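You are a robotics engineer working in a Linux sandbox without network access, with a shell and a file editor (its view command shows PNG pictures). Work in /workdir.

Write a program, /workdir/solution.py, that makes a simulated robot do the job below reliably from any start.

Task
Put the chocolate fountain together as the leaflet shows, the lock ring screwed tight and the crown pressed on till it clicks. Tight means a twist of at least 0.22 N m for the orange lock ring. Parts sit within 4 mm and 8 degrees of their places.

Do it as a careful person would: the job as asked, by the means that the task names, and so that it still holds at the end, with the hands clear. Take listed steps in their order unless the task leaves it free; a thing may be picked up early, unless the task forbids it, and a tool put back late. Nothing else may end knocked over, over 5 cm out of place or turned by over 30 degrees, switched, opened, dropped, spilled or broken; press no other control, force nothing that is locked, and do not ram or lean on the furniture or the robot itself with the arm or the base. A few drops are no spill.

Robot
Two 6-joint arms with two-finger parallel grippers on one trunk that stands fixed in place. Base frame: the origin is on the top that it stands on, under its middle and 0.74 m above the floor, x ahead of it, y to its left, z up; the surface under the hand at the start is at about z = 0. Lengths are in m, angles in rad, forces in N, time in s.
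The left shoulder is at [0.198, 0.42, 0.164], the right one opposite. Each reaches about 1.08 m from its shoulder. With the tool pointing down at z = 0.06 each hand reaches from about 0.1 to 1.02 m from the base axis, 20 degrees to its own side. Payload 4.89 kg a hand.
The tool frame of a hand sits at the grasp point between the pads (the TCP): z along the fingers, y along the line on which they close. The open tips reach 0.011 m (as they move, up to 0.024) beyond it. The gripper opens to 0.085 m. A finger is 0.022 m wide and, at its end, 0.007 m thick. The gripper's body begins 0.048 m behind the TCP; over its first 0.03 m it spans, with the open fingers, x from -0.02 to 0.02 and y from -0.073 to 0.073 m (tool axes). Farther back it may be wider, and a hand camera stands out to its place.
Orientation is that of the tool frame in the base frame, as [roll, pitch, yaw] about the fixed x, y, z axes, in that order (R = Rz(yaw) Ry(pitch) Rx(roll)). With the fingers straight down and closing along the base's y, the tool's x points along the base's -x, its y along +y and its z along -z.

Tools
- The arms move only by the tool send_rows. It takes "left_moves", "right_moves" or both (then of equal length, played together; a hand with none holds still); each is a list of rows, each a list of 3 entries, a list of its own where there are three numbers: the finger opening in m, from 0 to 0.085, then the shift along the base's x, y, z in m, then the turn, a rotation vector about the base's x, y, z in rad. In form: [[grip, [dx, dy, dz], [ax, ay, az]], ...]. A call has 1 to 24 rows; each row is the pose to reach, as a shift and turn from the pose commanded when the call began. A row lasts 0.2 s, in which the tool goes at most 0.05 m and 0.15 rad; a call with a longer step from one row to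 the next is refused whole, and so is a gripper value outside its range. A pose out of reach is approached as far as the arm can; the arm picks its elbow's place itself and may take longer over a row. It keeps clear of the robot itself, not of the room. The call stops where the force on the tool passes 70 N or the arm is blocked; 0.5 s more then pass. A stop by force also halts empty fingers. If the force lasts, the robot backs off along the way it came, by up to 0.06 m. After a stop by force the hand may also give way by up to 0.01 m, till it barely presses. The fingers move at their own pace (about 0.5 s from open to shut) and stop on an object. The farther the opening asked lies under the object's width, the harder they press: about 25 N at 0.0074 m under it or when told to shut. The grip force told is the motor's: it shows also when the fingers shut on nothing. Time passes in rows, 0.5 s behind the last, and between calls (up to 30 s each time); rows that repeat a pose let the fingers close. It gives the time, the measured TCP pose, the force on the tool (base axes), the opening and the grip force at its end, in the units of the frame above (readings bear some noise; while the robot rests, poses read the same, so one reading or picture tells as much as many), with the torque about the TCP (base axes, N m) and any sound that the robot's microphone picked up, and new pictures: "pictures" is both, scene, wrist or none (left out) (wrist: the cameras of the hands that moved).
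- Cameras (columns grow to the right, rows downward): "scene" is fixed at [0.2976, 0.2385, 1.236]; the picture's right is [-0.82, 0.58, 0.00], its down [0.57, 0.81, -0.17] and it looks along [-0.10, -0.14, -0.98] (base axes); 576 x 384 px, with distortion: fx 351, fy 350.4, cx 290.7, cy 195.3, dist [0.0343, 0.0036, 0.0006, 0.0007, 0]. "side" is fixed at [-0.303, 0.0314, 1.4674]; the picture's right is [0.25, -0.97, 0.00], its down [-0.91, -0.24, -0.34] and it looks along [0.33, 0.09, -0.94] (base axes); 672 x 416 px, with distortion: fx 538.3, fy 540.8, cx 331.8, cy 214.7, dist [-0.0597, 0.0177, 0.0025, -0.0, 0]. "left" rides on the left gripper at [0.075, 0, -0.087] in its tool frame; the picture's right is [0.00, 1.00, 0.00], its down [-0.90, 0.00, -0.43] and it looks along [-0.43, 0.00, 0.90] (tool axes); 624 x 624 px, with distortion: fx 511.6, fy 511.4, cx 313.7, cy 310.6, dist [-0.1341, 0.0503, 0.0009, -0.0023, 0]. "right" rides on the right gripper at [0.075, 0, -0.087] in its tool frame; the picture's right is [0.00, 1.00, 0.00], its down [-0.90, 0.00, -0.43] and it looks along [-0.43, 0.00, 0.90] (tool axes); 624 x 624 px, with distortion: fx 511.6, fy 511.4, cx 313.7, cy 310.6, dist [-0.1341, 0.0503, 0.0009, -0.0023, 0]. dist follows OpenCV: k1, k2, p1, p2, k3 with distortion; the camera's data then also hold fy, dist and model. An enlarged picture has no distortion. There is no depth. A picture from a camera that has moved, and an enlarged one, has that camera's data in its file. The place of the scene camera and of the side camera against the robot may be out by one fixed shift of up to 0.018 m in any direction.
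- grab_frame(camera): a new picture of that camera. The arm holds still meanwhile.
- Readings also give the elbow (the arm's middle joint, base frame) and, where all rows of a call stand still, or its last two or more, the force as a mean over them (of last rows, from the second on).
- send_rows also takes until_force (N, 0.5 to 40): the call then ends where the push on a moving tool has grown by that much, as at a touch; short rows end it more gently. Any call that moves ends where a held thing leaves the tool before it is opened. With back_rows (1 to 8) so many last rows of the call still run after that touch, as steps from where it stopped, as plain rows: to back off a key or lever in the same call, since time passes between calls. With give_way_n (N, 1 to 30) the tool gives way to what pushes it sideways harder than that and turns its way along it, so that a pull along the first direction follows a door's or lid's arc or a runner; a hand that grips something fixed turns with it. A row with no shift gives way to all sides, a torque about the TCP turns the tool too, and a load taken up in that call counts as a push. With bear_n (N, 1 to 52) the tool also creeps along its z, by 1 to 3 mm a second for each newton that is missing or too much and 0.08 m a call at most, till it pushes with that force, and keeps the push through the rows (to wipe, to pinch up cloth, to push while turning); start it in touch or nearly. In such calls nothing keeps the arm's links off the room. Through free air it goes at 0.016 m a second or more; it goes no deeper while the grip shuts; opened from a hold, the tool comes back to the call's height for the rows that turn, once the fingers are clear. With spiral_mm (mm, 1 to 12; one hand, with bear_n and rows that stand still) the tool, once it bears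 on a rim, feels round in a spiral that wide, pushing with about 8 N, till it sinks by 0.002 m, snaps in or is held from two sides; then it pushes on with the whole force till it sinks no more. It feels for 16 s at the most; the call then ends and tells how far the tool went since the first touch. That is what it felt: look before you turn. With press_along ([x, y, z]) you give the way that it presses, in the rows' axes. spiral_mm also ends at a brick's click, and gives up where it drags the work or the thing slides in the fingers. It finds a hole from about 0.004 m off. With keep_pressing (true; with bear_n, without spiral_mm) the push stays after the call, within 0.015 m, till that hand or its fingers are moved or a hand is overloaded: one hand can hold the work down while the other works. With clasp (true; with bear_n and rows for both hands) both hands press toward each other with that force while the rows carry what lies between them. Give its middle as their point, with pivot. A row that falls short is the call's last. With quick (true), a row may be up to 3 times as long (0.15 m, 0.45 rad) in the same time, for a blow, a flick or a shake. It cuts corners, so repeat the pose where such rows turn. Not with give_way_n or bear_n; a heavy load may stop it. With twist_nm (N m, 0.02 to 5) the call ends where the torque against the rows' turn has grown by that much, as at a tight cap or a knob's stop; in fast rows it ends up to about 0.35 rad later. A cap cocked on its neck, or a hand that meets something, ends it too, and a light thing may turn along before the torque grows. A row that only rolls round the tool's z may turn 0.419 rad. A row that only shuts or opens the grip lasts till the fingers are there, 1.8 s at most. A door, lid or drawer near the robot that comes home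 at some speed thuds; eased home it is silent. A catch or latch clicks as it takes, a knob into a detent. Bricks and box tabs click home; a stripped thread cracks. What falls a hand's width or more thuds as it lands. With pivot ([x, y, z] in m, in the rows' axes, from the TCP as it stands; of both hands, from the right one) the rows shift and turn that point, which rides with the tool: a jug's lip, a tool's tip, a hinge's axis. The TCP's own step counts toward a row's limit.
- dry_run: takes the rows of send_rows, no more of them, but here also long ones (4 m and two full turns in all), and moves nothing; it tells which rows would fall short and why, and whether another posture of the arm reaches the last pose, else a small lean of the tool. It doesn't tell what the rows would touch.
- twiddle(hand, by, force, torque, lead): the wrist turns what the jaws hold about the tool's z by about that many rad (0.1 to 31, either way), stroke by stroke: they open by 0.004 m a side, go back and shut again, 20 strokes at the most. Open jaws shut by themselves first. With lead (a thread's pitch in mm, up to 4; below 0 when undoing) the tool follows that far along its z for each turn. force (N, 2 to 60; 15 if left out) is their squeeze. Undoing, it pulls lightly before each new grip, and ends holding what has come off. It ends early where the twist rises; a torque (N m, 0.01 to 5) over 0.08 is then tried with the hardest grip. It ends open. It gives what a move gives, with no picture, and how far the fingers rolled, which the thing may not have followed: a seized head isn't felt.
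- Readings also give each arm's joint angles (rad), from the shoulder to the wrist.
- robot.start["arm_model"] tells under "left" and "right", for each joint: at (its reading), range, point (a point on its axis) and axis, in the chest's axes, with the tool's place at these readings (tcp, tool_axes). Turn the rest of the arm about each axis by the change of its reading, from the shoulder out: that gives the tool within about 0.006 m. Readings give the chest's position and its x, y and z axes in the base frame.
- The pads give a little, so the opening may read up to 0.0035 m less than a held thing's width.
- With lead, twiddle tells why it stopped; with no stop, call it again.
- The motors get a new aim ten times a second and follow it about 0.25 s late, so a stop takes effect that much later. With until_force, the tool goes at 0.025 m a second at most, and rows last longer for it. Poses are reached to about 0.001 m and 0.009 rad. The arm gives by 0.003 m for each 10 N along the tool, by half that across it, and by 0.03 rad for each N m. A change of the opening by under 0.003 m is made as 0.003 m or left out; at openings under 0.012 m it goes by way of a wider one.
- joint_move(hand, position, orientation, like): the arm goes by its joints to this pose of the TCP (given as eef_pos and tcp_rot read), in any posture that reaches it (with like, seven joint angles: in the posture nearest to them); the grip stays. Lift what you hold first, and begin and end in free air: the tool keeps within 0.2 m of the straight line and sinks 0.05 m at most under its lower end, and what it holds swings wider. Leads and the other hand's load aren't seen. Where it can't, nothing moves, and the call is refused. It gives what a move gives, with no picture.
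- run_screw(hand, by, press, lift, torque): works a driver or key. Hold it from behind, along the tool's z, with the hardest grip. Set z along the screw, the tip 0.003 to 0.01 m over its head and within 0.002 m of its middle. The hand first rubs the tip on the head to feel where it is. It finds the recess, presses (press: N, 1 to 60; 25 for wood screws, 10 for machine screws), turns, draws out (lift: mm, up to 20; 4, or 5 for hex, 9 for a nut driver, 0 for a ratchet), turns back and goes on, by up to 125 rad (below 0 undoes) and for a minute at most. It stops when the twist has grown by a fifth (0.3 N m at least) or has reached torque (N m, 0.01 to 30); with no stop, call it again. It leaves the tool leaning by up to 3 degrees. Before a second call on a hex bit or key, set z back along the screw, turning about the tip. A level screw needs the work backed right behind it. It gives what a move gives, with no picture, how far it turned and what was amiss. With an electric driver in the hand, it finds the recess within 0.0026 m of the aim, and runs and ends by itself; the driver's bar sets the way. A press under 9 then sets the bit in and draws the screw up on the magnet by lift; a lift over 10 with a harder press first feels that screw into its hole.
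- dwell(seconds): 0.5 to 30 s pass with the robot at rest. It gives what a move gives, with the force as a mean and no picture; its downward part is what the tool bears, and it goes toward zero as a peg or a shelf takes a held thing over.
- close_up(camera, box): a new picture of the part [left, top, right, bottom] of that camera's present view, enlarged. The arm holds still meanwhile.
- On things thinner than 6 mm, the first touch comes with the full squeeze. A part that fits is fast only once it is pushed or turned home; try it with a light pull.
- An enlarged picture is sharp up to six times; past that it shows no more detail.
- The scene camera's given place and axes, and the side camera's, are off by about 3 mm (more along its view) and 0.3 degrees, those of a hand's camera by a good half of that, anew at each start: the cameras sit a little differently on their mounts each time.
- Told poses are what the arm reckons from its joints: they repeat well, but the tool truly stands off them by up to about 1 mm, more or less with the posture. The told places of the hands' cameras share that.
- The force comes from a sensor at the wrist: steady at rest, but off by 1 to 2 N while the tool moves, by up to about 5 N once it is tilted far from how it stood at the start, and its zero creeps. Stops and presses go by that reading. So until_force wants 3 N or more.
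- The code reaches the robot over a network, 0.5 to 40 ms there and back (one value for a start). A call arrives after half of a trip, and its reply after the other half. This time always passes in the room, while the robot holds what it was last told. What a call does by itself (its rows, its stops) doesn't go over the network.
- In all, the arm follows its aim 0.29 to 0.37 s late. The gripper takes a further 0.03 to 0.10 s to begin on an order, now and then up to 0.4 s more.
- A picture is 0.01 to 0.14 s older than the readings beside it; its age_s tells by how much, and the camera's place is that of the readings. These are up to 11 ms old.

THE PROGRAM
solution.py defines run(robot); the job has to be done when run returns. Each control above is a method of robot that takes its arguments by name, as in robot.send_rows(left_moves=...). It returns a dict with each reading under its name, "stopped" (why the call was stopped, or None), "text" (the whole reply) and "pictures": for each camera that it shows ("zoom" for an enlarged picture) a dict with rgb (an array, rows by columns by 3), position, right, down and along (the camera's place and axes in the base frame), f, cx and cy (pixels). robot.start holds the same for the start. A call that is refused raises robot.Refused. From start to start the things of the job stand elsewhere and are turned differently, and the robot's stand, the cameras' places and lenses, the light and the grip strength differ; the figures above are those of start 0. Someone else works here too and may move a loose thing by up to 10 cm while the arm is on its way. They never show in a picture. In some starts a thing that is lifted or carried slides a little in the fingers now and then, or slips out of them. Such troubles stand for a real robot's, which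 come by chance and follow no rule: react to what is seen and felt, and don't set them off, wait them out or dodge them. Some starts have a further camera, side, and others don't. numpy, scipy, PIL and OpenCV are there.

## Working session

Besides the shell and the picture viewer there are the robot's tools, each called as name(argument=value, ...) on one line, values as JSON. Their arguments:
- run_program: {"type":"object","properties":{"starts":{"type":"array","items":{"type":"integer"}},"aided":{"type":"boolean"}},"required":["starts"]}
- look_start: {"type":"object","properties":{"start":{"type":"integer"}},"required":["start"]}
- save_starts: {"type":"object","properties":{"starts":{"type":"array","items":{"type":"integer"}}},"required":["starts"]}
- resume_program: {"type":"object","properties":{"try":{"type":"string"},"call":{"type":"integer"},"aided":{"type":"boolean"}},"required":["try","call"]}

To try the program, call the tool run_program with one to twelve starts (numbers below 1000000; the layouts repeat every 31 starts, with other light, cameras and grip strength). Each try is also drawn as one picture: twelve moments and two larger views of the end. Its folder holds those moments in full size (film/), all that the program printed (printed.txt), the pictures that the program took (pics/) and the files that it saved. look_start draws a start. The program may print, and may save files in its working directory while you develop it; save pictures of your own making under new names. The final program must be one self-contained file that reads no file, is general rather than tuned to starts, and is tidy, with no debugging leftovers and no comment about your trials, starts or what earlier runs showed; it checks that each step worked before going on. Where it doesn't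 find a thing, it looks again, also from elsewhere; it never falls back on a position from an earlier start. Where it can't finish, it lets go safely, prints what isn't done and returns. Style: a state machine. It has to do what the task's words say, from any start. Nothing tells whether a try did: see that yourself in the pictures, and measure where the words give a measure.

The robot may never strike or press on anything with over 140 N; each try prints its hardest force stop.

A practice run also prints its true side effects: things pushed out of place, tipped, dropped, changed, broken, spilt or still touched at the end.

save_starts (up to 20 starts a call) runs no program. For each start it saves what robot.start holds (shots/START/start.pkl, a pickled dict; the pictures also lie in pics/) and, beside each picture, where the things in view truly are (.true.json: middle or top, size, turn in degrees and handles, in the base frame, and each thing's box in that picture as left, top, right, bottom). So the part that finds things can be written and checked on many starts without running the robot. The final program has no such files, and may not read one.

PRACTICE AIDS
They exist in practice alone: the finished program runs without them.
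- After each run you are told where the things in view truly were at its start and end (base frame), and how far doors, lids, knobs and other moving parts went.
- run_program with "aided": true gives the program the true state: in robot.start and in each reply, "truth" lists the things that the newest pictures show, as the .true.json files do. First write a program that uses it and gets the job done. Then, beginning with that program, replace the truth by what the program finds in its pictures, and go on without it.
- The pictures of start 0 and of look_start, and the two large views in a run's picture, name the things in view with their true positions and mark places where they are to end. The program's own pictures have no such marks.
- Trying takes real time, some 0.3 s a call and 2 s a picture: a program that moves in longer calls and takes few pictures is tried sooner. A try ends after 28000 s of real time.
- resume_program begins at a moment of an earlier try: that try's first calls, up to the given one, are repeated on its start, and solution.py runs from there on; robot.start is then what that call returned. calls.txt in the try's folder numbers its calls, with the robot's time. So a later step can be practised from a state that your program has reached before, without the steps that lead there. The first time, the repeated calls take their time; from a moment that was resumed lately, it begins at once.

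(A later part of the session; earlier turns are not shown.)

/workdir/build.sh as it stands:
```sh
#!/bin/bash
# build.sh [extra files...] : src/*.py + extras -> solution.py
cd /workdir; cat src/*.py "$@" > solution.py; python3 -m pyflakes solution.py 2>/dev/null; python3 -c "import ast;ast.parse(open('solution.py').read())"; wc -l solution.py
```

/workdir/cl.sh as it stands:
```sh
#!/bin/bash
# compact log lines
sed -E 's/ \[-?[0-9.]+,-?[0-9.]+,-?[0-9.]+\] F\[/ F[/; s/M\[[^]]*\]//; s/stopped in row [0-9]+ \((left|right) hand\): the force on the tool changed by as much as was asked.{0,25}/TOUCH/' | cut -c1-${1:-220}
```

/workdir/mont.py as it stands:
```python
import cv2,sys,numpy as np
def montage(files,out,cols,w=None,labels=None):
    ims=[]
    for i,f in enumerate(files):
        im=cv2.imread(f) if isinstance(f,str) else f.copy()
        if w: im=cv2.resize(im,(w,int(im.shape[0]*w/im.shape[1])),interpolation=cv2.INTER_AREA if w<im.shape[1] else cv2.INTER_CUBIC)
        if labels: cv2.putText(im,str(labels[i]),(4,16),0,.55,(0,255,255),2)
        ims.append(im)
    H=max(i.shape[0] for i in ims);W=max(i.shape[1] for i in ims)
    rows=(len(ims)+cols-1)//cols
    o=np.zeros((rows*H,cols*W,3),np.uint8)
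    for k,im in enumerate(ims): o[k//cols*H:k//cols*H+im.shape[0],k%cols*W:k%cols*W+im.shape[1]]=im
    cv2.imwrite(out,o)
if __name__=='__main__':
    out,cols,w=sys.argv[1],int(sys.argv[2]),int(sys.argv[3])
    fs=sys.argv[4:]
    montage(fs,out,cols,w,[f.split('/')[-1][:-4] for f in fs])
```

```bash
cd /workdir && mkdir -p snap/src14 && cp src/* snap/src14/; for s in 3 10 7 24 29; do echo "--- $s"; grep -B6 "PRINT.*\(not where\|has moved\|can't find\)" runs/054_start$s/log.txt | grep "fit#\|PRINT\|== " | ./cl.sh 160; done
```

```text
--- 3
   fit#84 locate_resting medium tier e=0.77 c=0.90 d=0.21 p=[355.5 198.3   0.1] moved=[-0.2  0.2  0.1] lean=0.0 true_err [ 0.5  0.3 -0.4] tilt 0
== reach medium tier t=708.4 call=256 cpu=117 
   fit#85 locate_resting medium tier e=0.10 c=-0.09 d=0.27 p=[368.9 188.1  -0. ] moved=[ 13.4 -10.2  -0.1] lean=0.0 true_err [   7.9 -104.9   -0.5] tilt 0
PRINT medium tier: it is not where it was
--- 10
   fit#6 locate_resting lock ring e=0.95 c=1.00 d=0.22 p=[230.9 608.5   0. ] moved=[ 4.3 -2.7  0. ] lean=0.0 true_err [-0.1  0.5  0. ] tilt 0
== reach lock ring t=115.8 call=28 cpu=42 
   fit#7 locate_resting lock ring e=0.28 c=0.00 d=0.19 p=[240.7 601.9   0.1] moved=[ 9.7 -6.6  0. ] lean=0.0 true_err [ 88.7 -22.1   0.1] tilt 0
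PRINT lock ring: it is not where it was
PRINT large tier: can't find the large tier
   fit#104 locate_resting small tier e=0.86 c=0.90 d=0.57 p=[ 347.2 -199.    31.2] moved=[-2.   2.  -1.1] lean=179.6 true_err [-0.7 -0.   1.2] tilt 180
== reach small tier t=898.8 call=341 cpu=156 
   fit#105 locate_resting small tier e=0.67 c=0.90 d=0.18 p=[ 348.1 -199.3   30.2] moved=[ 0.9 -0.2 -1. ] lean=180.0 true_err [ 0.1 -0.3  0.2] tilt 180
PRINT small tier: it has moved
--- 7
   fit#74 locate_resting medium tier e=0.69 c=0.91 d=0.22 p=[392.4 147.5   0.1] moved=[0.5 0.5 0.7] lean=0.0 true_err [ 0.4 -0.5 -0.4] tilt 0
== reach medium tier t=709.9 call=243 cpu=111 
   fit#75 locate_resting medium tier e=0.12 c=-0.09 d=0.22 p=[386.  138.6  -0. ] moved=[-6.4 -8.9 -0.1] lean=0.0 true_err [-35.   60.6  -0.5] tilt 0
PRINT medium tier: it is not where it was
   fit#104 locate_resting small tier e=0.61 c=0.54 d=0.70 p=[ 507.5 -498.1   32.3] moved=[-0.3  0.8  0. ] lean=130.9 true_err [ 0.2  0.6 -0.5] tilt 131
== reach small tier t=899.4 call=315 cpu=141 
   fit#105 locate_resting small tier e=0.57 c=0.50 d=0.34 p=[ 507.4 -497.7   31.8] moved=[-0.1  0.4 -0.4] lean=131.1 true_err [ 0.1  1.5 -1. ] tilt 131
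PRINT small tier: it is not where it was
--- 24
   fit#28 locate_resting auger e=0.80 c=0.68 d=0.32 p=[ 501.8 -208.4    6. ] moved=[-0.8  0.7 -0. ] lean=0.0 true_err [-0.2 -0.4 -0.7] tilt 0
== reach auger t=327.6 call=99 cpu=64 
   fit#29 locate_resting auger e=0.56 c=0.53 d=0.32 p=[ 503.4 -208.     6.1] moved=[1.6 0.5 0.1] lean=0.0 true_err [ 1.4  0.  -0.7] tilt 0
PRINT auger: it is not where it was
--- 29
   fit#13 locate_resting basin e=0.96 c=0.97 d=0.11 p=[329.8 456.8   0.5] moved=[-0.4  0.4  0.4] lean=0.0 true_err [-0.2 -0.2  0.1] tilt 0
== reach basin t=218.9 call=58 cpu=106 
   fit#14 locate_resting basin e=0.04 c=0.49 d=0.25 p=[336.3 465.6   0. ] moved=[ 6.6  8.7 -0.5] lean=0.0 true_err [ 32.3 -35.4  -0.4] tilt 0
PRINT basin: it is not where it was
```

```bash
cd /workdir && for f in runs/0{2[2-9],3[0-9],4[0-9],5[0-9]}_*/printed.txt; do [ -f $f ] || continue; if grep -q "Not done" $f && ! grep -q INJECT $f; then echo "$f: $(grep -v 'fitted\|screwed' $f | sed -E 's/the (left|right) arm was stopped.*left the tool.*/SLIP/' | uniq | head -4 | tr '\n' '|' | cut -c1-200)"; fi; done; echo; grep -L INJECT runs/0{2[2-9],3[0-9],4[0-9],5[0-9]}_*/printed.txt 2>/dev/null | wc -l
```

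```text
runs/022_start166/printed.txt: crown: SLIP|crown: can't find the crown|Not done: crown|
runs/024_start1/printed.txt: ['drop auger', 'drop crown', 'drop lock ring']|lock ring: it is not where it was|lock ring: the left arm fell short of its aim|Not done: lock ring, auger, column, large tier, medium tier, small tier, 
runs/027_start339/printed.txt: lock ring: the right arm finds no way|lock ring: the right arm fell short of its aim|Not done: lock ring, auger, column, large tier, medium tier, small tier, crown|
runs/039_start628/printed.txt: column: it stuck 17 mm above its seat|column: it stuck 18 mm above its seat|column: it stuck 21 mm above its seat|column: it stuck 20 mm above its seat|
runs/045_start1555/printed.txt: medium tier: SLIP|medium tier: it is not on the fountain|medium tier: can't find the medium tier|medium tier: it is not on the fountain|

101
```

```bash
cd /workdir && ./build.sh && awk 'length>120' solution.py; grep -n -i "dev\|debug\|truth\|open(\|pickle\|trial\|TODO" solution.py | head; cp solution.py snap/cand_055.py
```

```text
2385 solution.py
```

run_program(starts=[3116,3117,3118,3119,3120,3121,3122,3123,3124,3125,3126,3127], aided=false)

```text
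start 3116: the program ran to its end; ended at 535 s after 200 calls; force stops 0; side effects: none; picture: runs/055_start3116/film.png
truly, at the start (base frame, m): fountain base middle [0.438, 0.066, 0.046], turned 142.0 degrees; fountain basin middle [0.162, 0.116, 0.016], turned 101.0 degrees; white auger middle [0.458, -0.203, 0.082], turned -99.0 degrees; fountain column middle [0.234, -0.091, 0.071], turned -170.0 degrees; large tier middle [0.196, -0.255, 0.018], turned -99.0 degrees; medium tier middle [0.229, -0.501, 0.017], turned -79.0 degrees; small tier middle [0.599, -0.359, 0.015], turned 9.0 degrees; orange lock ring middle [0.291, 0.273, 0.007], turned -46.0 degrees; purple crown middle [0.389, 0.256, 0.012], turned -173.0 degrees; milk pan middle [0.68, -0.61, 0.049], turned -90.0 degrees; drying block middle [0.464, -0.168, 0.015], turned -99.0 degrees; leaflet middle [0.691, -0.047, 0.133], turned -97.0 degrees
truly, at the end (base frame, m): fountain base middle [0.437, 0.066, 0.046], turned 137.0 degrees; fountain basin middle [0.437, 0.067, 0.071], turned 111.0 degrees; white auger middle [0.437, 0.066, 0.134], turned -85.0 degrees; fountain column middle [0.437, 0.066, 0.143], turned -141.0 degrees; large tier middle [0.437, 0.066, 0.121], turned -129.0 degrees; medium tier middle [0.437, 0.066, 0.154], turned 11.0 degrees; small tier middle [0.437, 0.066, 0.184], turned 54.0 degrees; orange lock ring middle [0.437, 0.066, 0.084], turned -73.0 degrees; purple crown middle [0.437, 0.066, 0.216], turned 173.0 degrees
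basin: fitted, +0.4 mm from its seat, leaning by 0.0 degrees
lock ring: screwed tight with 0.41 N m, +0.0 mm from its seat, leaning by 0.7 degrees
auger: fitted, -0.7 mm from its seat, leaning by 0.1 degrees
column: fitted, +0.6 mm from its seat, leaning by 0.3 degrees
large tier: fitted, +0.3 mm from its seat, leaning by 0.8 degrees
medium tier: fitted, +0.5 mm from its seat, leaning by 0.4 degrees
small tier: fitted, +0.6 mm from its seat, leaning by 0.6 degrees
crown: clicked home, +0.6 mm from its seat, leaning by 0.3 degrees
The fountain is put together.

start 3117: the program ran to its end; ended at 561 s after 202 calls; force stops 0; side effects: none; picture: runs/055_start3117/film.png
truly, at the start (base frame, m): fountain base middle [0.378, 0.142, 0.046], turned 104.0 degrees; fountain basin middle [0.294, 0.385, 0.016], turned -13.0 degrees; white auger middle [0.442, -0.09, 0.082], turned -80.0 degrees; fountain column middle [0.514, -0.251, 0.071], turned -89.0 degrees; large tier middle [0.301, -0.072, 0.018], turned -89.0 degrees; medium tier middle [0.385, -0.278, 0.017], turned 6.0 degrees; small tier middle [0.164, -0.127, 0.015], turned -9.0 degrees; orange lock ring middle [0.129, 0.564, 0.007], turned 40.0 degrees; purple crown middle [0.357, 0.548, 0.012], turned 144.0 degrees; drying block middle [0.436, -0.055, 0.015], turned -80.0 degrees; leaflet middle [0.66, 0.183, 0.133], turned -75.0 degrees; milk pan middle [0.68, -0.41, 0.049], turned -90.0 degrees
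truly, at the end (base frame, m): fountain base middle [0.378, 0.143, 0.046], turned 104.0 degrees; fountain basin middle [0.377, 0.143, 0.071], turned -58.0 degrees; white auger middle [0.378, 0.143, 0.134], turned -65.0 degrees; fountain column middle [0.378, 0.142, 0.143], turned -60.0 degrees; large tier middle [0.378, 0.142, 0.121], turned -74.0 degrees; medium tier middle [0.378, 0.142, 0.154], turned 36.0 degrees; small tier middle [0.378, 0.142, 0.184], turned -9.0 degrees; orange lock ring middle [0.378, 0.143, 0.084], turned -88.0 degrees; purple crown middle [0.378, 0.142, 0.216], turned 70.0 degrees
basin: fitted, +0.4 mm from its seat, leaning by 0.1 degrees
lock ring: screwed tight with 0.38 N m, +0.2 mm from its seat, leaning by 0.8 degrees
auger: fitted, +0.9 mm from its seat, leaning by 0.5 degrees
column: fitted, -0.0 mm from its seat, leaning by 0.3 degrees
large tier: fitted, +1.0 mm from its seat, leaning by 0.9 degrees
medium tier: fitted, +0.8 mm from its seat, leaning by 0.5 degrees
small tier: fitted, +0.6 mm from its seat, leaning by 0.3 degrees
crown: clicked home, +0.7 mm from its seat, leaning by 0.2 degrees
The fountain is put together.

start 3118: the program ran to its end; ended at 638 s after 234 calls; force stops 0; side effects: none; picture: runs/055_start3118/film.png
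truly, at the start (base frame, m): fountain base middle [0.332, 0.053, 0.046], turned -79.0 degrees; fountain basin middle [0.478, 0.297, 0.016], turned 135.0 degrees; white auger middle [0.483, -0.272, 0.082], turned -79.0 degrees; fountain column middle [0.543, -0.385, 0.019], turned -153.0 degrees; large tier middle [0.327, -0.142, 0.018], turned -101.0 degrees; medium tier middle [0.502, -0.473, 0.017], turned 123.0 degrees; small tier middle [0.118, -0.236, 0.015], turned 81.0 degrees; orange lock ring middle [0.155, 0.088, 0.007], turned 62.0 degrees; purple crown middle [0.148, 0.263, 0.012], turned 150.0 degrees; drying block middle [0.475, -0.237, 0.015], turned -79.0 degrees; leaflet middle [0.671, -0.137, 0.133], turned -85.0 degrees
truly, at the end (base frame, m): fountain base middle [0.332, 0.052, 0.046], turned -79.0 degrees; fountain basin middle [0.332, 0.052, 0.071], turned 142.0 degrees; white auger middle [0.332, 0.052, 0.134], turned -33.0 degrees; fountain column middle [0.332, 0.052, 0.143], turned 171.0 degrees; large tier middle [0.332, 0.052, 0.121], turned -102.0 degrees; medium tier middle [0.332, 0.052, 0.155], turned -154.0 degrees; small tier middle [0.332, 0.052, 0.184], turned 81.0 degrees; orange lock ring middle [0.332, 0.052, 0.084], turned 40.0 degrees; purple crown middle [0.332, 0.052, 0.216], turned 135.0 degrees
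basin: the right arm was stopped: stopped in row 9 (right hand): the held thing left the tool; the commanded pose is now the measured one
basin: fitted, +0.6 mm from its seat, leaning by 0.1 degrees
lock ring: screwed tight with 0.44 N m, -0.5 mm from its seat, leaning by 0.6 degrees
auger: fitted, -0.4 mm from its seat, leaning by 5.7 degrees
column: fitted, +0.0 mm from its seat, leaning by 0.2 degrees
large tier: it is not where it was
large tier: fitted, +0.6 mm from its seat, leaning by 0.6 degrees
medium tier: fitted, +0.5 mm from its seat, leaning by 0.4 degrees
small tier: fitted, +0.4 mm from its seat, leaning by 0.3 degrees
crown: clicked home, -0.0 mm from its seat, leaning by 0.2 degrees
The fountain is put together.

start 3119: the program ran to its end; ended at 577 s after 218 calls; force stops 0; side effects: none; picture: runs/055_start3119/film.png
truly, at the start (base frame, m): fountain base middle [0.448, 0.026, 0.046], turned 176.0 degrees; fountain basin middle [0.389, 0.244, 0.016], turned 127.0 degrees; white auger middle [0.405, -0.193, 0.082], turned -98.0 degrees; fountain column middle [0.162, 0.035, 0.071], turned 167.0 degrees; large tier middle [0.258, -0.129, 0.018], turned 88.0 degrees; medium tier middle [0.404, -0.356, 0.017], turned 19.0 degrees; small tier middle [0.117, -0.259, 0.015], turned 159.0 degrees; orange lock ring middle [0.24, 0.045, 0.007], turned -57.0 degrees; purple crown middle [0.145, 0.294, 0.012], turned -87.0 degrees; milk pan middle [0.68, -0.51, 0.049], turned -90.0 degrees; leaflet middle [0.67, -0.069, 0.133], turned -89.0 degrees; drying block middle [0.41, -0.158, 0.015], turned -98.0 degrees
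truly, at the end (base frame, m): fountain base middle [0.447, 0.026, 0.046], turned 176.0 degrees; fountain basin middle [0.447, 0.026, 0.071], turned 112.0 degrees; white auger middle [0.447, 0.026, 0.134], turned -85.0 degrees; fountain column middle [0.446, 0.026, 0.143], turned 138.0 degrees; large tier middle [0.446, 0.026, 0.121], turned 83.0 degrees; medium tier middle [0.447, 0.026, 0.154], turned 64.0 degrees; small tier middle [0.446, 0.026, 0.184], turned 160.0 degrees; orange lock ring middle [0.447, 0.026, 0.084], turned -79.0 degrees; purple crown middle [0.446, 0.026, 0.216], turned -87.0 degrees
basin: fitted, +0.5 mm from its seat, leaning by 0.1 degrees
lock ring: screwed tight with 0.44 N m, +0.2 mm from its seat, leaning by 0.6 degrees
auger: fitted, -0.1 mm from its seat, leaning by 0.2 degrees
column: fitted, +0.5 mm from its seat, leaning by 0.2 degrees
large tier: it is not where it was
large tier: fitted, +0.9 mm from its seat, leaning by 0.2 degrees
medium tier: fitted, +0.8 mm from its seat, leaning by 0.2 degrees
small tier: fitted, +0.8 mm from its seat, leaning by 0.6 degrees
crown: clicked home, +0.6 mm from its seat, leaning by 0.2 degrees
The fountain is put together.

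start 3120: the program ran to its end; ended at 581 s after 209 calls; force stops 0; side effects: none; picture: runs/055_start3120/film.png
truly, at the start (base frame, m): fountain base middle [0.297, 0.054, 0.046], turned -37.0 degrees; fountain basin middle [0.276, 0.299, 0.016], turned 164.0 degrees; white auger middle [0.491, -0.076, 0.082], turned -85.0 degrees; fountain column middle [0.427, -0.19, 0.071], turned -57.0 degrees; large tier middle [0.276, -0.148, 0.018], turned -77.0 degrees; medium tier middle [0.399, -0.348, 0.017], turned 10.0 degrees; small tier middle [0.197, -0.291, 0.015], turned -85.0 degrees; orange lock ring middle [0.382, 0.502, 0.007], turned -43.0 degrees; purple crown middle [0.519, 0.205, 0.012], turned -148.0 degrees; leaflet middle [0.671, -0.078, 0.133], turned -96.0 degrees; milk pan middle [0.68, -0.51, 0.049], turned -90.0 degrees; drying block middle [0.487, -0.04, 0.015], turned -85.0 degrees
truly, at the end (base frame, m): fountain base middle [0.297, 0.054, 0.046], turned -37.0 degrees; fountain basin middle [0.297, 0.054, 0.071], turned 118.0 degrees; white auger middle [0.297, 0.054, 0.134], turned -85.0 degrees; fountain column middle [0.298, 0.054, 0.143], turned -42.0 degrees; large tier middle [0.298, 0.054, 0.121], turned -61.0 degrees; medium tier middle [0.298, 0.054, 0.154], turned 26.0 degrees; small tier middle [0.298, 0.054, 0.184], turned -40.0 degrees; orange lock ring middle [0.297, 0.054, 0.084], turned -125.0 degrees; purple crown middle [0.298, 0.054, 0.216], turned -178.0 degrees
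basin: fitted, +0.2 mm from its seat, leaning by 0.2 degrees
lock ring: screwed tight with 0.35 N m, -0.5 mm from its seat, leaning by 0.8 degrees
auger: fitted, -0.9 mm from its seat, leaning by 3.2 degrees
column: fitted, +0.2 mm from its seat, leaning by 0.1 degrees
large tier: fitted, +0.8 mm from its seat, leaning by 0.9 degrees
medium tier: fitted, +0.4 mm from its seat, leaning by 0.3 degrees
small tier: fitted, +0.2 mm from its seat, leaning by 0.3 degrees
crown: clicked home, +0.7 mm from its seat, leaning by 0.1 degrees
The fountain is put together.

start 3121: the program ran to its end; ended at 538 s after 195 calls; force stops 0; side effects: none; picture: runs/055_start3121/film.png
truly, at the start (base frame, m): fountain base middle [0.452, 0.116, 0.046], turned -98.0 degrees; fountain basin middle [0.23, 0.246, 0.016], turned 117.0 degrees; white auger middle [0.458, -0.139, 0.082], turned -101.0 degrees; fountain column middle [0.471, -0.072, 0.077], turned -101.0 degrees; large tier middle [0.265, 0.009, 0.018], turned -88.0 degrees; medium tier middle [0.366, -0.3, 0.017], turned -48.0 degrees; small tier middle [0.215, -0.22, 0.015], turned 85.0 degrees; orange lock ring middle [0.369, 0.482, 0.007], turned -155.0 degrees; purple crown middle [0.498, 0.261, 0.012], turned -22.0 degrees; milk pan middle [0.68, -0.41, 0.049], turned -90.0 degrees; drying block middle [0.465, -0.104, 0.015], turned -101.0 degrees; leaflet middle [0.709, 0.127, 0.133], turned -92.0 degrees
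truly, at the end (base frame, m): fountain base middle [0.451, 0.117, 0.046], turned -101.0 degrees; fountain basin middle [0.45, 0.116, 0.071], turned 103.0 degrees; white auger middle [0.451, 0.116, 0.134], turned -69.0 degrees; fountain column middle [0.451, 0.116, 0.143], turned -86.0 degrees; large tier middle [0.451, 0.116, 0.121], turned -58.0 degrees; medium tier middle [0.451, 0.116, 0.154], turned -14.0 degrees; small tier middle [0.451, 0.116, 0.184], turned 99.0 degrees; orange lock ring middle [0.451, 0.117, 0.084], turned 134.0 degrees; purple crown middle [0.451, 0.116, 0.216], turned -11.0 degrees
basin: fitted, -0.4 mm from its seat, leaning by 0.1 degrees
lock ring: screwed tight with 0.39 N m, -0.6 mm from its seat, leaning by 0.9 degrees
auger: fitted, -0.2 mm from its seat, leaning by 0.2 degrees
column: fitted, -0.1 mm from its seat, leaning by 0.3 degrees
large tier: fitted, +0.1 mm from its seat, leaning by 0.5 degrees
medium tier: fitted, +0.1 mm from its seat, leaning by 0.3 degrees
small tier: fitted, +0.7 mm from its seat, leaning by 0.2 degrees
crown: clicked home, +0.0 mm from its seat, leaning by 0.3 degrees
The fountain is put together.

start 3122: the program ran to its end; ended at 578 s after 212 calls; force stops 0; side effects: none; picture: runs/055_start3122/film.png
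truly, at the start (base frame, m): fountain base middle [0.281, 0.1, 0.046], turned -102.0 degrees; fountain basin middle [0.365, 0.293, 0.016], turned 3.0 degrees; white auger middle [0.439, -0.085, 0.082], turned -97.0 degrees; fountain column middle [0.434, 0.166, 0.071], turned -85.0 degrees; large tier middle [0.202, -0.1, 0.018], turned -99.0 degrees; medium tier middle [0.436, -0.243, 0.017], turned 148.0 degrees; small tier middle [0.22, -0.253, 0.015], turned 135.0 degrees; orange lock ring middle [0.441, 0.477, 0.007], turned 29.0 degrees; purple crown middle [0.14, 0.208, 0.012], turned -77.0 degrees; leaflet middle [0.673, 0.243, 0.133], turned -79.0 degrees; milk pan middle [0.68, -0.41, 0.049], turned -90.0 degrees; drying block middle [0.444, -0.049, 0.015], turned -97.0 degrees
truly, at the end (base frame, m): fountain base middle [0.28, 0.1, 0.046], turned -102.0 degrees; fountain basin middle [0.28, 0.1, 0.071], turned -43.0 degrees; white auger middle [0.28, 0.1, 0.134], turned -98.0 degrees; fountain column middle [0.28, 0.1, 0.143], turned -100.0 degrees; large tier middle [0.28, 0.1, 0.121], turned -70.0 degrees; medium tier middle [0.28, 0.1, 0.154], turned 163.0 degrees; small tier middle [0.28, 0.1, 0.184], turned 180.0 degrees; orange lock ring middle [0.28, 0.1, 0.084], turned -33.0 degrees; purple crown middle [0.28, 0.1, 0.216], turned -77.0 degrees
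basin: fitted, +0.3 mm from its seat, leaning by 0.1 degrees
lock ring: screwed tight with 0.36 N m, -0.1 mm from its seat, leaning by 0.8 degrees
auger: fitted, +1.4 mm from its seat, leaning by 0.9 degrees
column: fitted, +0.3 mm from its seat, leaning by 0.1 degrees
large tier: fitted, +1.1 mm from its seat, leaning by 0.5 degrees
medium tier: the left arm was stopped: stopped in row 7 (left hand): the held thing left the tool; the commanded pose is now the measured one
medium tier: fitted, +0.6 mm from its seat, leaning by 0.7 degrees
small tier: fitted, +1.1 mm from its seat, leaning by 0.6 degrees
crown: clicked home, +0.3 mm from its seat, leaning by 0.2 degrees
The fountain is put together.

start 3123: the program ran to its end; ended at 584 s after 211 calls; force stops 0; side effects: none; picture: runs/055_start3123/film.png
truly, at the start (base frame, m): fountain base middle [0.285, 0.125, 0.046], turned -90.0 degrees; fountain basin middle [0.265, 0.342, 0.016], turned -97.0 degrees; white auger middle [0.432, -0.071, 0.082], turned -83.0 degrees; fountain column middle [0.532, 0.065, 0.071], turned -81.0 degrees; large tier middle [0.268, -0.049, 0.018], turned -86.0 degrees; medium tier middle [0.459, -0.206, 0.017], turned 54.0 degrees; small tier middle [0.255, -0.254, 0.015], turned 140.0 degrees; orange lock ring middle [0.15, 0.55, 0.007], turned 79.0 degrees; purple crown middle [0.462, 0.237, 0.012], turned 112.0 degrees; milk pan middle [0.68, -0.41, 0.049], turned -90.0 degrees; leaflet middle [0.672, 0.126, 0.133], turned -91.0 degrees; drying block middle [0.428, -0.035, 0.015], turned -83.0 degrees
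truly, at the end (base frame, m): fountain base middle [0.285, 0.125, 0.046], turned -90.0 degrees; fountain basin middle [0.285, 0.125, 0.071], turned -140.0 degrees; white auger middle [0.285, 0.126, 0.134], turned -72.0 degrees; fountain column middle [0.286, 0.126, 0.143], turned -99.0 degrees; large tier middle [0.286, 0.126, 0.121], turned -71.0 degrees; medium tier middle [0.286, 0.126, 0.155], turned 71.0 degrees; small tier middle [0.286, 0.126, 0.184], turned -175.0 degrees; orange lock ring middle [0.285, 0.125, 0.084], turned -48.0 degrees; purple crown middle [0.286, 0.126, 0.216], turned 112.0 degrees
basin: the left arm was stopped: stopped in row 7 (left hand): the held thing left the tool; the commanded pose is now the measured one
basin: fitted, +0.7 mm from its seat, leaning by 0.1 degrees
lock ring: screwed tight with 0.38 N m, +0.3 mm from its seat, leaning by 0.8 degrees
auger: fitted, +1.7 mm from its seat, leaning by 4.4 degrees
column: fitted, +0.4 mm from its seat, leaning by 0.3 degrees
large tier: fitted, +1.2 mm from its seat, leaning by 0.9 degrees
medium tier: fitted, +1.1 mm from its seat, leaning by 0.6 degrees
small tier: fitted, +0.4 mm from its seat, leaning by 0.3 degrees
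crown: clicked home, +0.3 mm from its seat, leaning by 0.3 degrees
The fountain is put together.

start 3124: the program ran to its end; ended at 566 s after 204 calls; force stops 0; side effects: none; picture: runs/055_start3124/film.png
truly, at the start (base frame, m): fountain base middle [0.343, 0.022, 0.046], turned -92.0 degrees; fountain basin middle [0.376, 0.241, 0.016], turned 149.0 degrees; white auger middle [0.502, -0.209, 0.082], turned -73.0 degrees; fountain column middle [0.468, 0.07, 0.071], turned 84.0 degrees; large tier middle [0.339, -0.16, 0.018], turned -108.0 degrees; medium tier middle [0.334, -0.374, 0.017], turned -17.0 degrees; small tier middle [0.047, -0.253, 0.015], turned 50.0 degrees; orange lock ring middle [0.318, 0.406, 0.007], turned 95.0 degrees; purple crown middle [0.245, 0.405, 0.012], turned 59.0 degrees; drying block middle [0.492, -0.174, 0.015], turned -73.0 degrees; leaflet middle [0.652, -0.028, 0.133], turned -90.0 degrees; milk pan middle [0.68, -0.51, 0.049], turned -90.0 degrees
truly, at the end (base frame, m): fountain base middle [0.343, 0.022, 0.046], turned -92.0 degrees; fountain basin middle [0.343, 0.021, 0.071], turned 134.0 degrees; white auger middle [0.343, 0.022, 0.134], turned -43.0 degrees; fountain column middle [0.343, 0.022, 0.143], turned 84.0 degrees; large tier middle [0.343, 0.022, 0.121], turned -93.0 degrees; medium tier middle [0.343, 0.022, 0.154], turned 42.0 degrees; small tier middle [0.343, 0.022, 0.184], turned 36.0 degrees; orange lock ring middle [0.343, 0.022, 0.084], turned 28.0 degrees; purple crown middle [0.343, 0.022, 0.216], turned -15.0 degrees
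basin: fitted, -0.1 mm from its seat, leaning by 0.2 degrees
lock ring: screwed tight with 0.36 N m, +0.0 mm from its seat, leaning by 0.7 degrees
auger: fitted, -0.6 mm from its seat, leaning by 0.1 degrees
column: fitted, +0.1 mm from its seat, leaning by 0.2 degrees
large tier: fitted, +0.5 mm from its seat, leaning by 0.7 degrees
medium tier: fitted, +0.6 mm from its seat, leaning by 0.4 degrees
small tier: fitted, +0.7 mm from its seat, leaning by 0.6 degrees
crown: clicked home, +0.5 mm from its seat, leaning by 0.3 degrees
The fountain is put together.

start 3125: the program ran to its end; ended at 596 s after 222 calls; force stops 0; side effects: none; picture: runs/055_start3125/film.png
truly, at the start (base frame, m): fountain base middle [0.31, 0.128, 0.046], turned 80.0 degrees; fountain basin middle [0.288, 0.344, 0.016], turned -166.0 degrees; white auger middle [0.507, -0.035, 0.082], turned -63.0 degrees; fountain column middle [0.474, -0.114, 0.071], turned 3.0 degrees; large tier middle [0.234, -0.104, 0.018], turned 5.0 degrees; medium tier middle [0.372, -0.325, 0.017], turned 67.0 degrees; small tier middle [0.105, -0.256, 0.015], turned -155.0 degrees; orange lock ring middle [0.133, 0.231, 0.007], turned 7.0 degrees; purple crown middle [0.514, 0.442, 0.012], turned 59.0 degrees; leaflet middle [0.708, 0.058, 0.133], turned -90.0 degrees; milk pan middle [0.68, -0.41, 0.049], turned -90.0 degrees; drying block middle [0.49, -0.003, 0.015], turned -63.0 degrees
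truly, at the end (base frame, m): fountain base middle [0.31, 0.128, 0.046], turned 80.0 degrees; fountain basin middle [0.31, 0.128, 0.071], turned 149.0 degrees; white auger middle [0.31, 0.128, 0.134], turned -72.0 degrees; fountain column middle [0.31, 0.129, 0.143], turned 14.0 degrees; large tier middle [0.31, 0.129, 0.121], turned 19.0 degrees; medium tier middle [0.31, 0.129, 0.155], turned 93.0 degrees; small tier middle [0.31, 0.129, 0.184], turned -142.0 degrees; orange lock ring middle [0.31, 0.128, 0.084], turned -4.0 degrees; purple crown middle [0.31, 0.129, 0.216], turned 15.0 degrees
basin: fitted, +0.7 mm from its seat, leaning by 0.1 degrees
lock ring: screwed tight with 0.43 N m, +0.0 mm from its seat, leaning by 0.6 degrees
auger: fitted, +2.2 mm from its seat, leaning by 0.3 degrees
column: fitted, +0.3 mm from its seat, leaning by 0.2 degrees
large tier: fitted, +0.8 mm from its seat, leaning by 1.4 degrees
medium tier: the left arm was stopped: stopped in row 1 (left hand): the held thing left the tool; the commanded pose is now the measured one
medium tier: fitted, +0.8 mm from its seat, leaning by 0.4 degrees
small tier: it is not where it was
small tier: fitted, +0.7 mm from its seat, leaning by 0.5 degrees
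crown: clicked home, +1.0 mm from its seat, leaning by 0.4 degrees
The fountain is put together.

start 3126: the program ran to its end; ended at 560 s after 196 calls; force stops 0; side effects: none; picture: runs/055_start3126/film.png
truly, at the start (base frame, m): fountain base middle [0.232, 0.149, 0.046], turned -97.0 degrees; fountain basin middle [0.313, 0.461, 0.016], turned 92.0 degrees; white auger middle [0.351, -0.087, 0.082], turned -94.0 degrees; fountain column middle [0.391, 0.257, 0.071], turned -60.0 degrees; large tier middle [0.173, -0.024, 0.018], turned 179.0 degrees; medium tier middle [0.389, -0.234, 0.017], turned -32.0 degrees; small tier middle [0.219, -0.228, 0.015], turned 175.0 degrees; orange lock ring middle [0.11, 0.294, 0.007], turned -132.0 degrees; purple crown middle [0.481, 0.019, 0.012], turned 166.0 degrees; leaflet middle [0.652, 0.153, 0.133], turned -86.0 degrees; milk pan middle [0.63, -0.36, 0.049], turned -90.0 degrees
truly, at the end (base frame, m): fountain base middle [0.231, 0.149, 0.046], turned -97.0 degrees; fountain basin middle [0.231, 0.149, 0.071], turned 16.0 degrees; white auger middle [0.231, 0.149, 0.134], turned -79.0 degrees; fountain column middle [0.231, 0.149, 0.143], turned -89.0 degrees; large tier middle [0.231, 0.149, 0.121], turned -151.0 degrees; medium tier middle [0.231, 0.149, 0.154], turned -2.0 degrees; small tier middle [0.231, 0.149, 0.184], turned -169.0 degrees; orange lock ring middle [0.231, 0.149, 0.084], turned -137.0 degrees; purple crown middle [0.231, 0.149, 0.216], turned -179.0 degrees
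basin: fitted, +0.6 mm from its seat, leaning by 0.1 degrees
lock ring: screwed tight with 0.35 N m, -0.2 mm from its seat, leaning by 0.6 degrees
auger: fitted, +0.1 mm from its seat, leaning by 0.2 degrees
column: fitted, +0.6 mm from its seat, leaning by 0.2 degrees
large tier: fitted, +0.8 mm from its seat, leaning by 0.6 degrees
medium tier: fitted, +0.9 mm from its seat, leaning by 0.6 degrees
small tier: fitted, +0.8 mm from its seat, leaning by 0.6 degrees
crown: clicked home, +0.6 mm from its seat, leaning by 0.2 degrees
The fountain is put together.

start 3127: the program ran to its end; ended at 545 s after 199 calls; force stops 0; side effects: none; picture: runs/055_start3127/film.png
truly, at the start (base frame, m): fountain base middle [0.26, 0.131, 0.046], turned -102.0 degrees; fountain basin middle [0.226, 0.336, 0.016], turned 88.0 degrees; white auger middle [0.472, -0.009, 0.082], turned -84.0 degrees; fountain column middle [0.361, 0.324, 0.071], turned -41.0 degrees; large tier middle [0.26, -0.081, 0.018], turned 177.0 degrees; medium tier middle [0.367, -0.255, 0.017], turned 173.0 degrees; small tier middle [0.125, -0.245, 0.015], turned 110.0 degrees; orange lock ring middle [0.13, 0.537, 0.007], turned 26.0 degrees; purple crown middle [0.421, 0.486, 0.012], turned -5.0 degrees; leaflet middle [0.629, 0.008, 0.133], turned -89.0 degrees; drying block middle [0.469, 0.027, 0.015], turned -84.0 degrees; milk pan middle [0.68, -0.41, 0.049], turned -90.0 degrees
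truly, at the end (base frame, m): fountain base middle [0.259, 0.131, 0.046], turned -104.0 degrees; fountain basin middle [0.259, 0.131, 0.071], turned 42.0 degrees; white auger middle [0.259, 0.131, 0.134], turned -76.0 degrees; fountain column middle [0.259, 0.132, 0.143], turned -85.0 degrees; large tier middle [0.259, 0.132, 0.121], turned -168.0 degrees; medium tier middle [0.259, 0.132, 0.154], turned -173.0 degrees; small tier middle [0.259, 0.132, 0.184], turned 76.0 degrees; purple crown middle [0.259, 0.132, 0.216], turned -65.0 degrees
basin: fitted, +1.2 mm from its seat, leaning by 0.2 degrees
lock ring: screwed tight with 0.37 N m, +0.2 mm from its seat, leaning by 0.4 degrees
auger: fitted, +1.5 mm from its seat, leaning by 0.9 degrees
column: fitted, +0.6 mm from its seat, leaning by 0.2 degrees
large tier: fitted, +1.4 mm from its seat, leaning by 0.7 degrees
medium tier: fitted, +0.5 mm from its seat, leaning by 0.9 degrees
small tier: fitted, +1.3 mm from its seat, leaning by 0.2 degrees
crown: clicked home, +0.3 mm from its seat, leaning by 0.2 degrees
The fountain is put together.
```

View /workdir/runs/055_start3127/film.png

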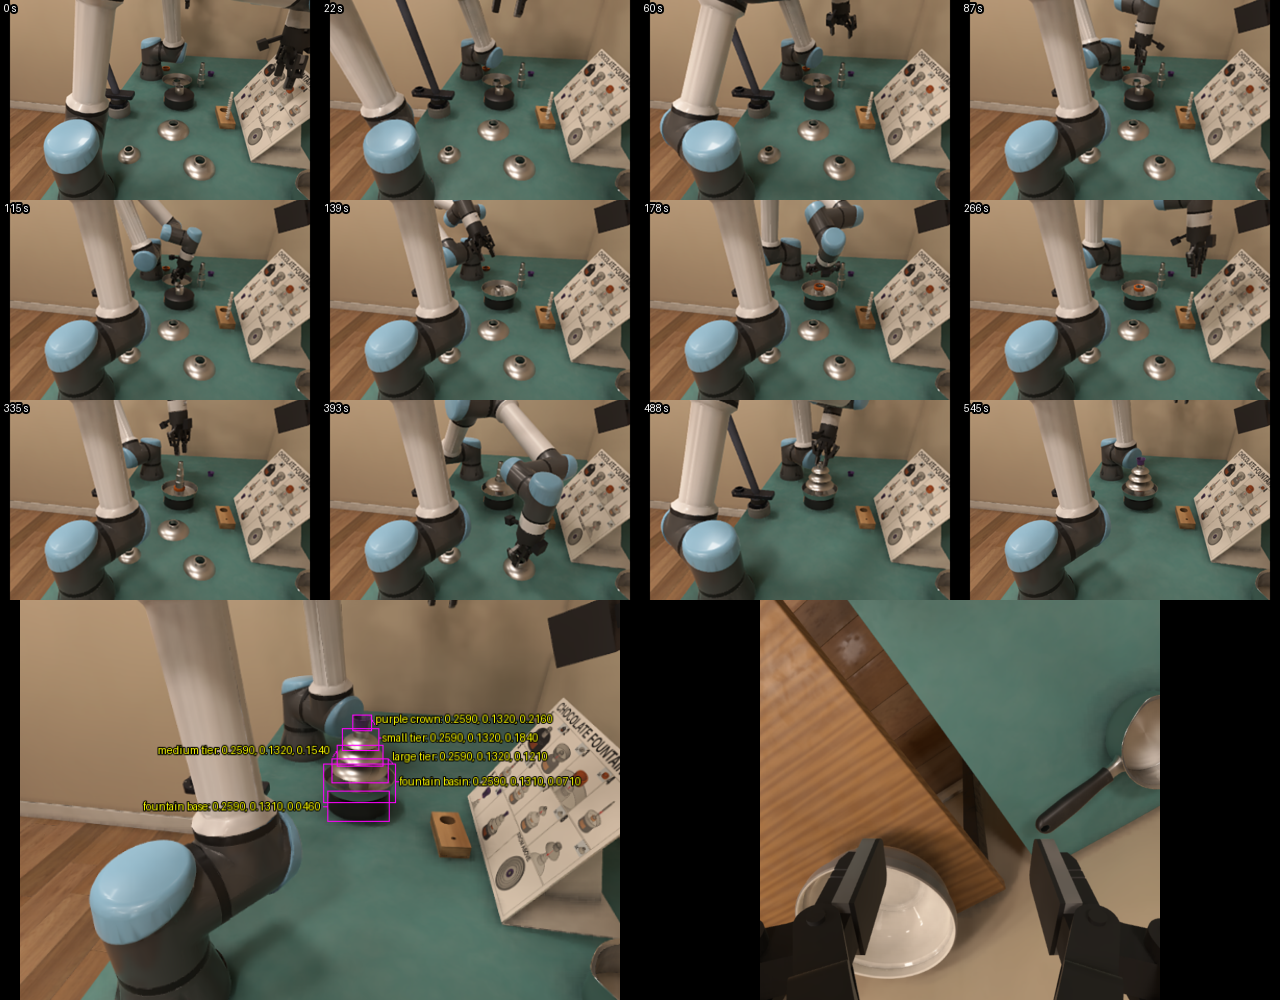

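```bash
cd /workdir; ls runs/055_start3127/pics/*.png | tail -22 | tr '\n' ' '; python3 mont.py m.png 3 450 $(ls runs/055_start3127/pics/*.png | tail -18 | sed -n '1p;3p;5p;10p;17p;18p')
```

```text
runs/055_start3127/pics/142_left.png runs/055_start3127/pics/145_left.png runs/055_start3127/pics/151_left.png runs/055_start3127/pics/160_left.png runs/055_start3127/pics/162_left.png runs/055_start3127/pics/165_left.png runs/055_start3127/pics/171_left.png runs/055_start3127/pics/179_left.png runs/055_start3127/pics/181_left.png runs/055_start3127/pics/187_right.png runs/055_start3127/pics/189_right.png runs/055_start3127/pics/191_right.png runs/055_start3127/pics/193_right.png runs/055_start3127/pics/197_right.png runs/055_start3127/pics/200_right.png runs/055_start3127/pics/205_right.png runs/055_start3127/pics/213_right.png runs/055_start3127/pics/216_left.png runs/055_start3127/pics/219_left.png runs/055_start3127/pics/225_left.png runs/055_start3127/pics/232_left.png runs/055_start3127/pics/234_left.png 
```

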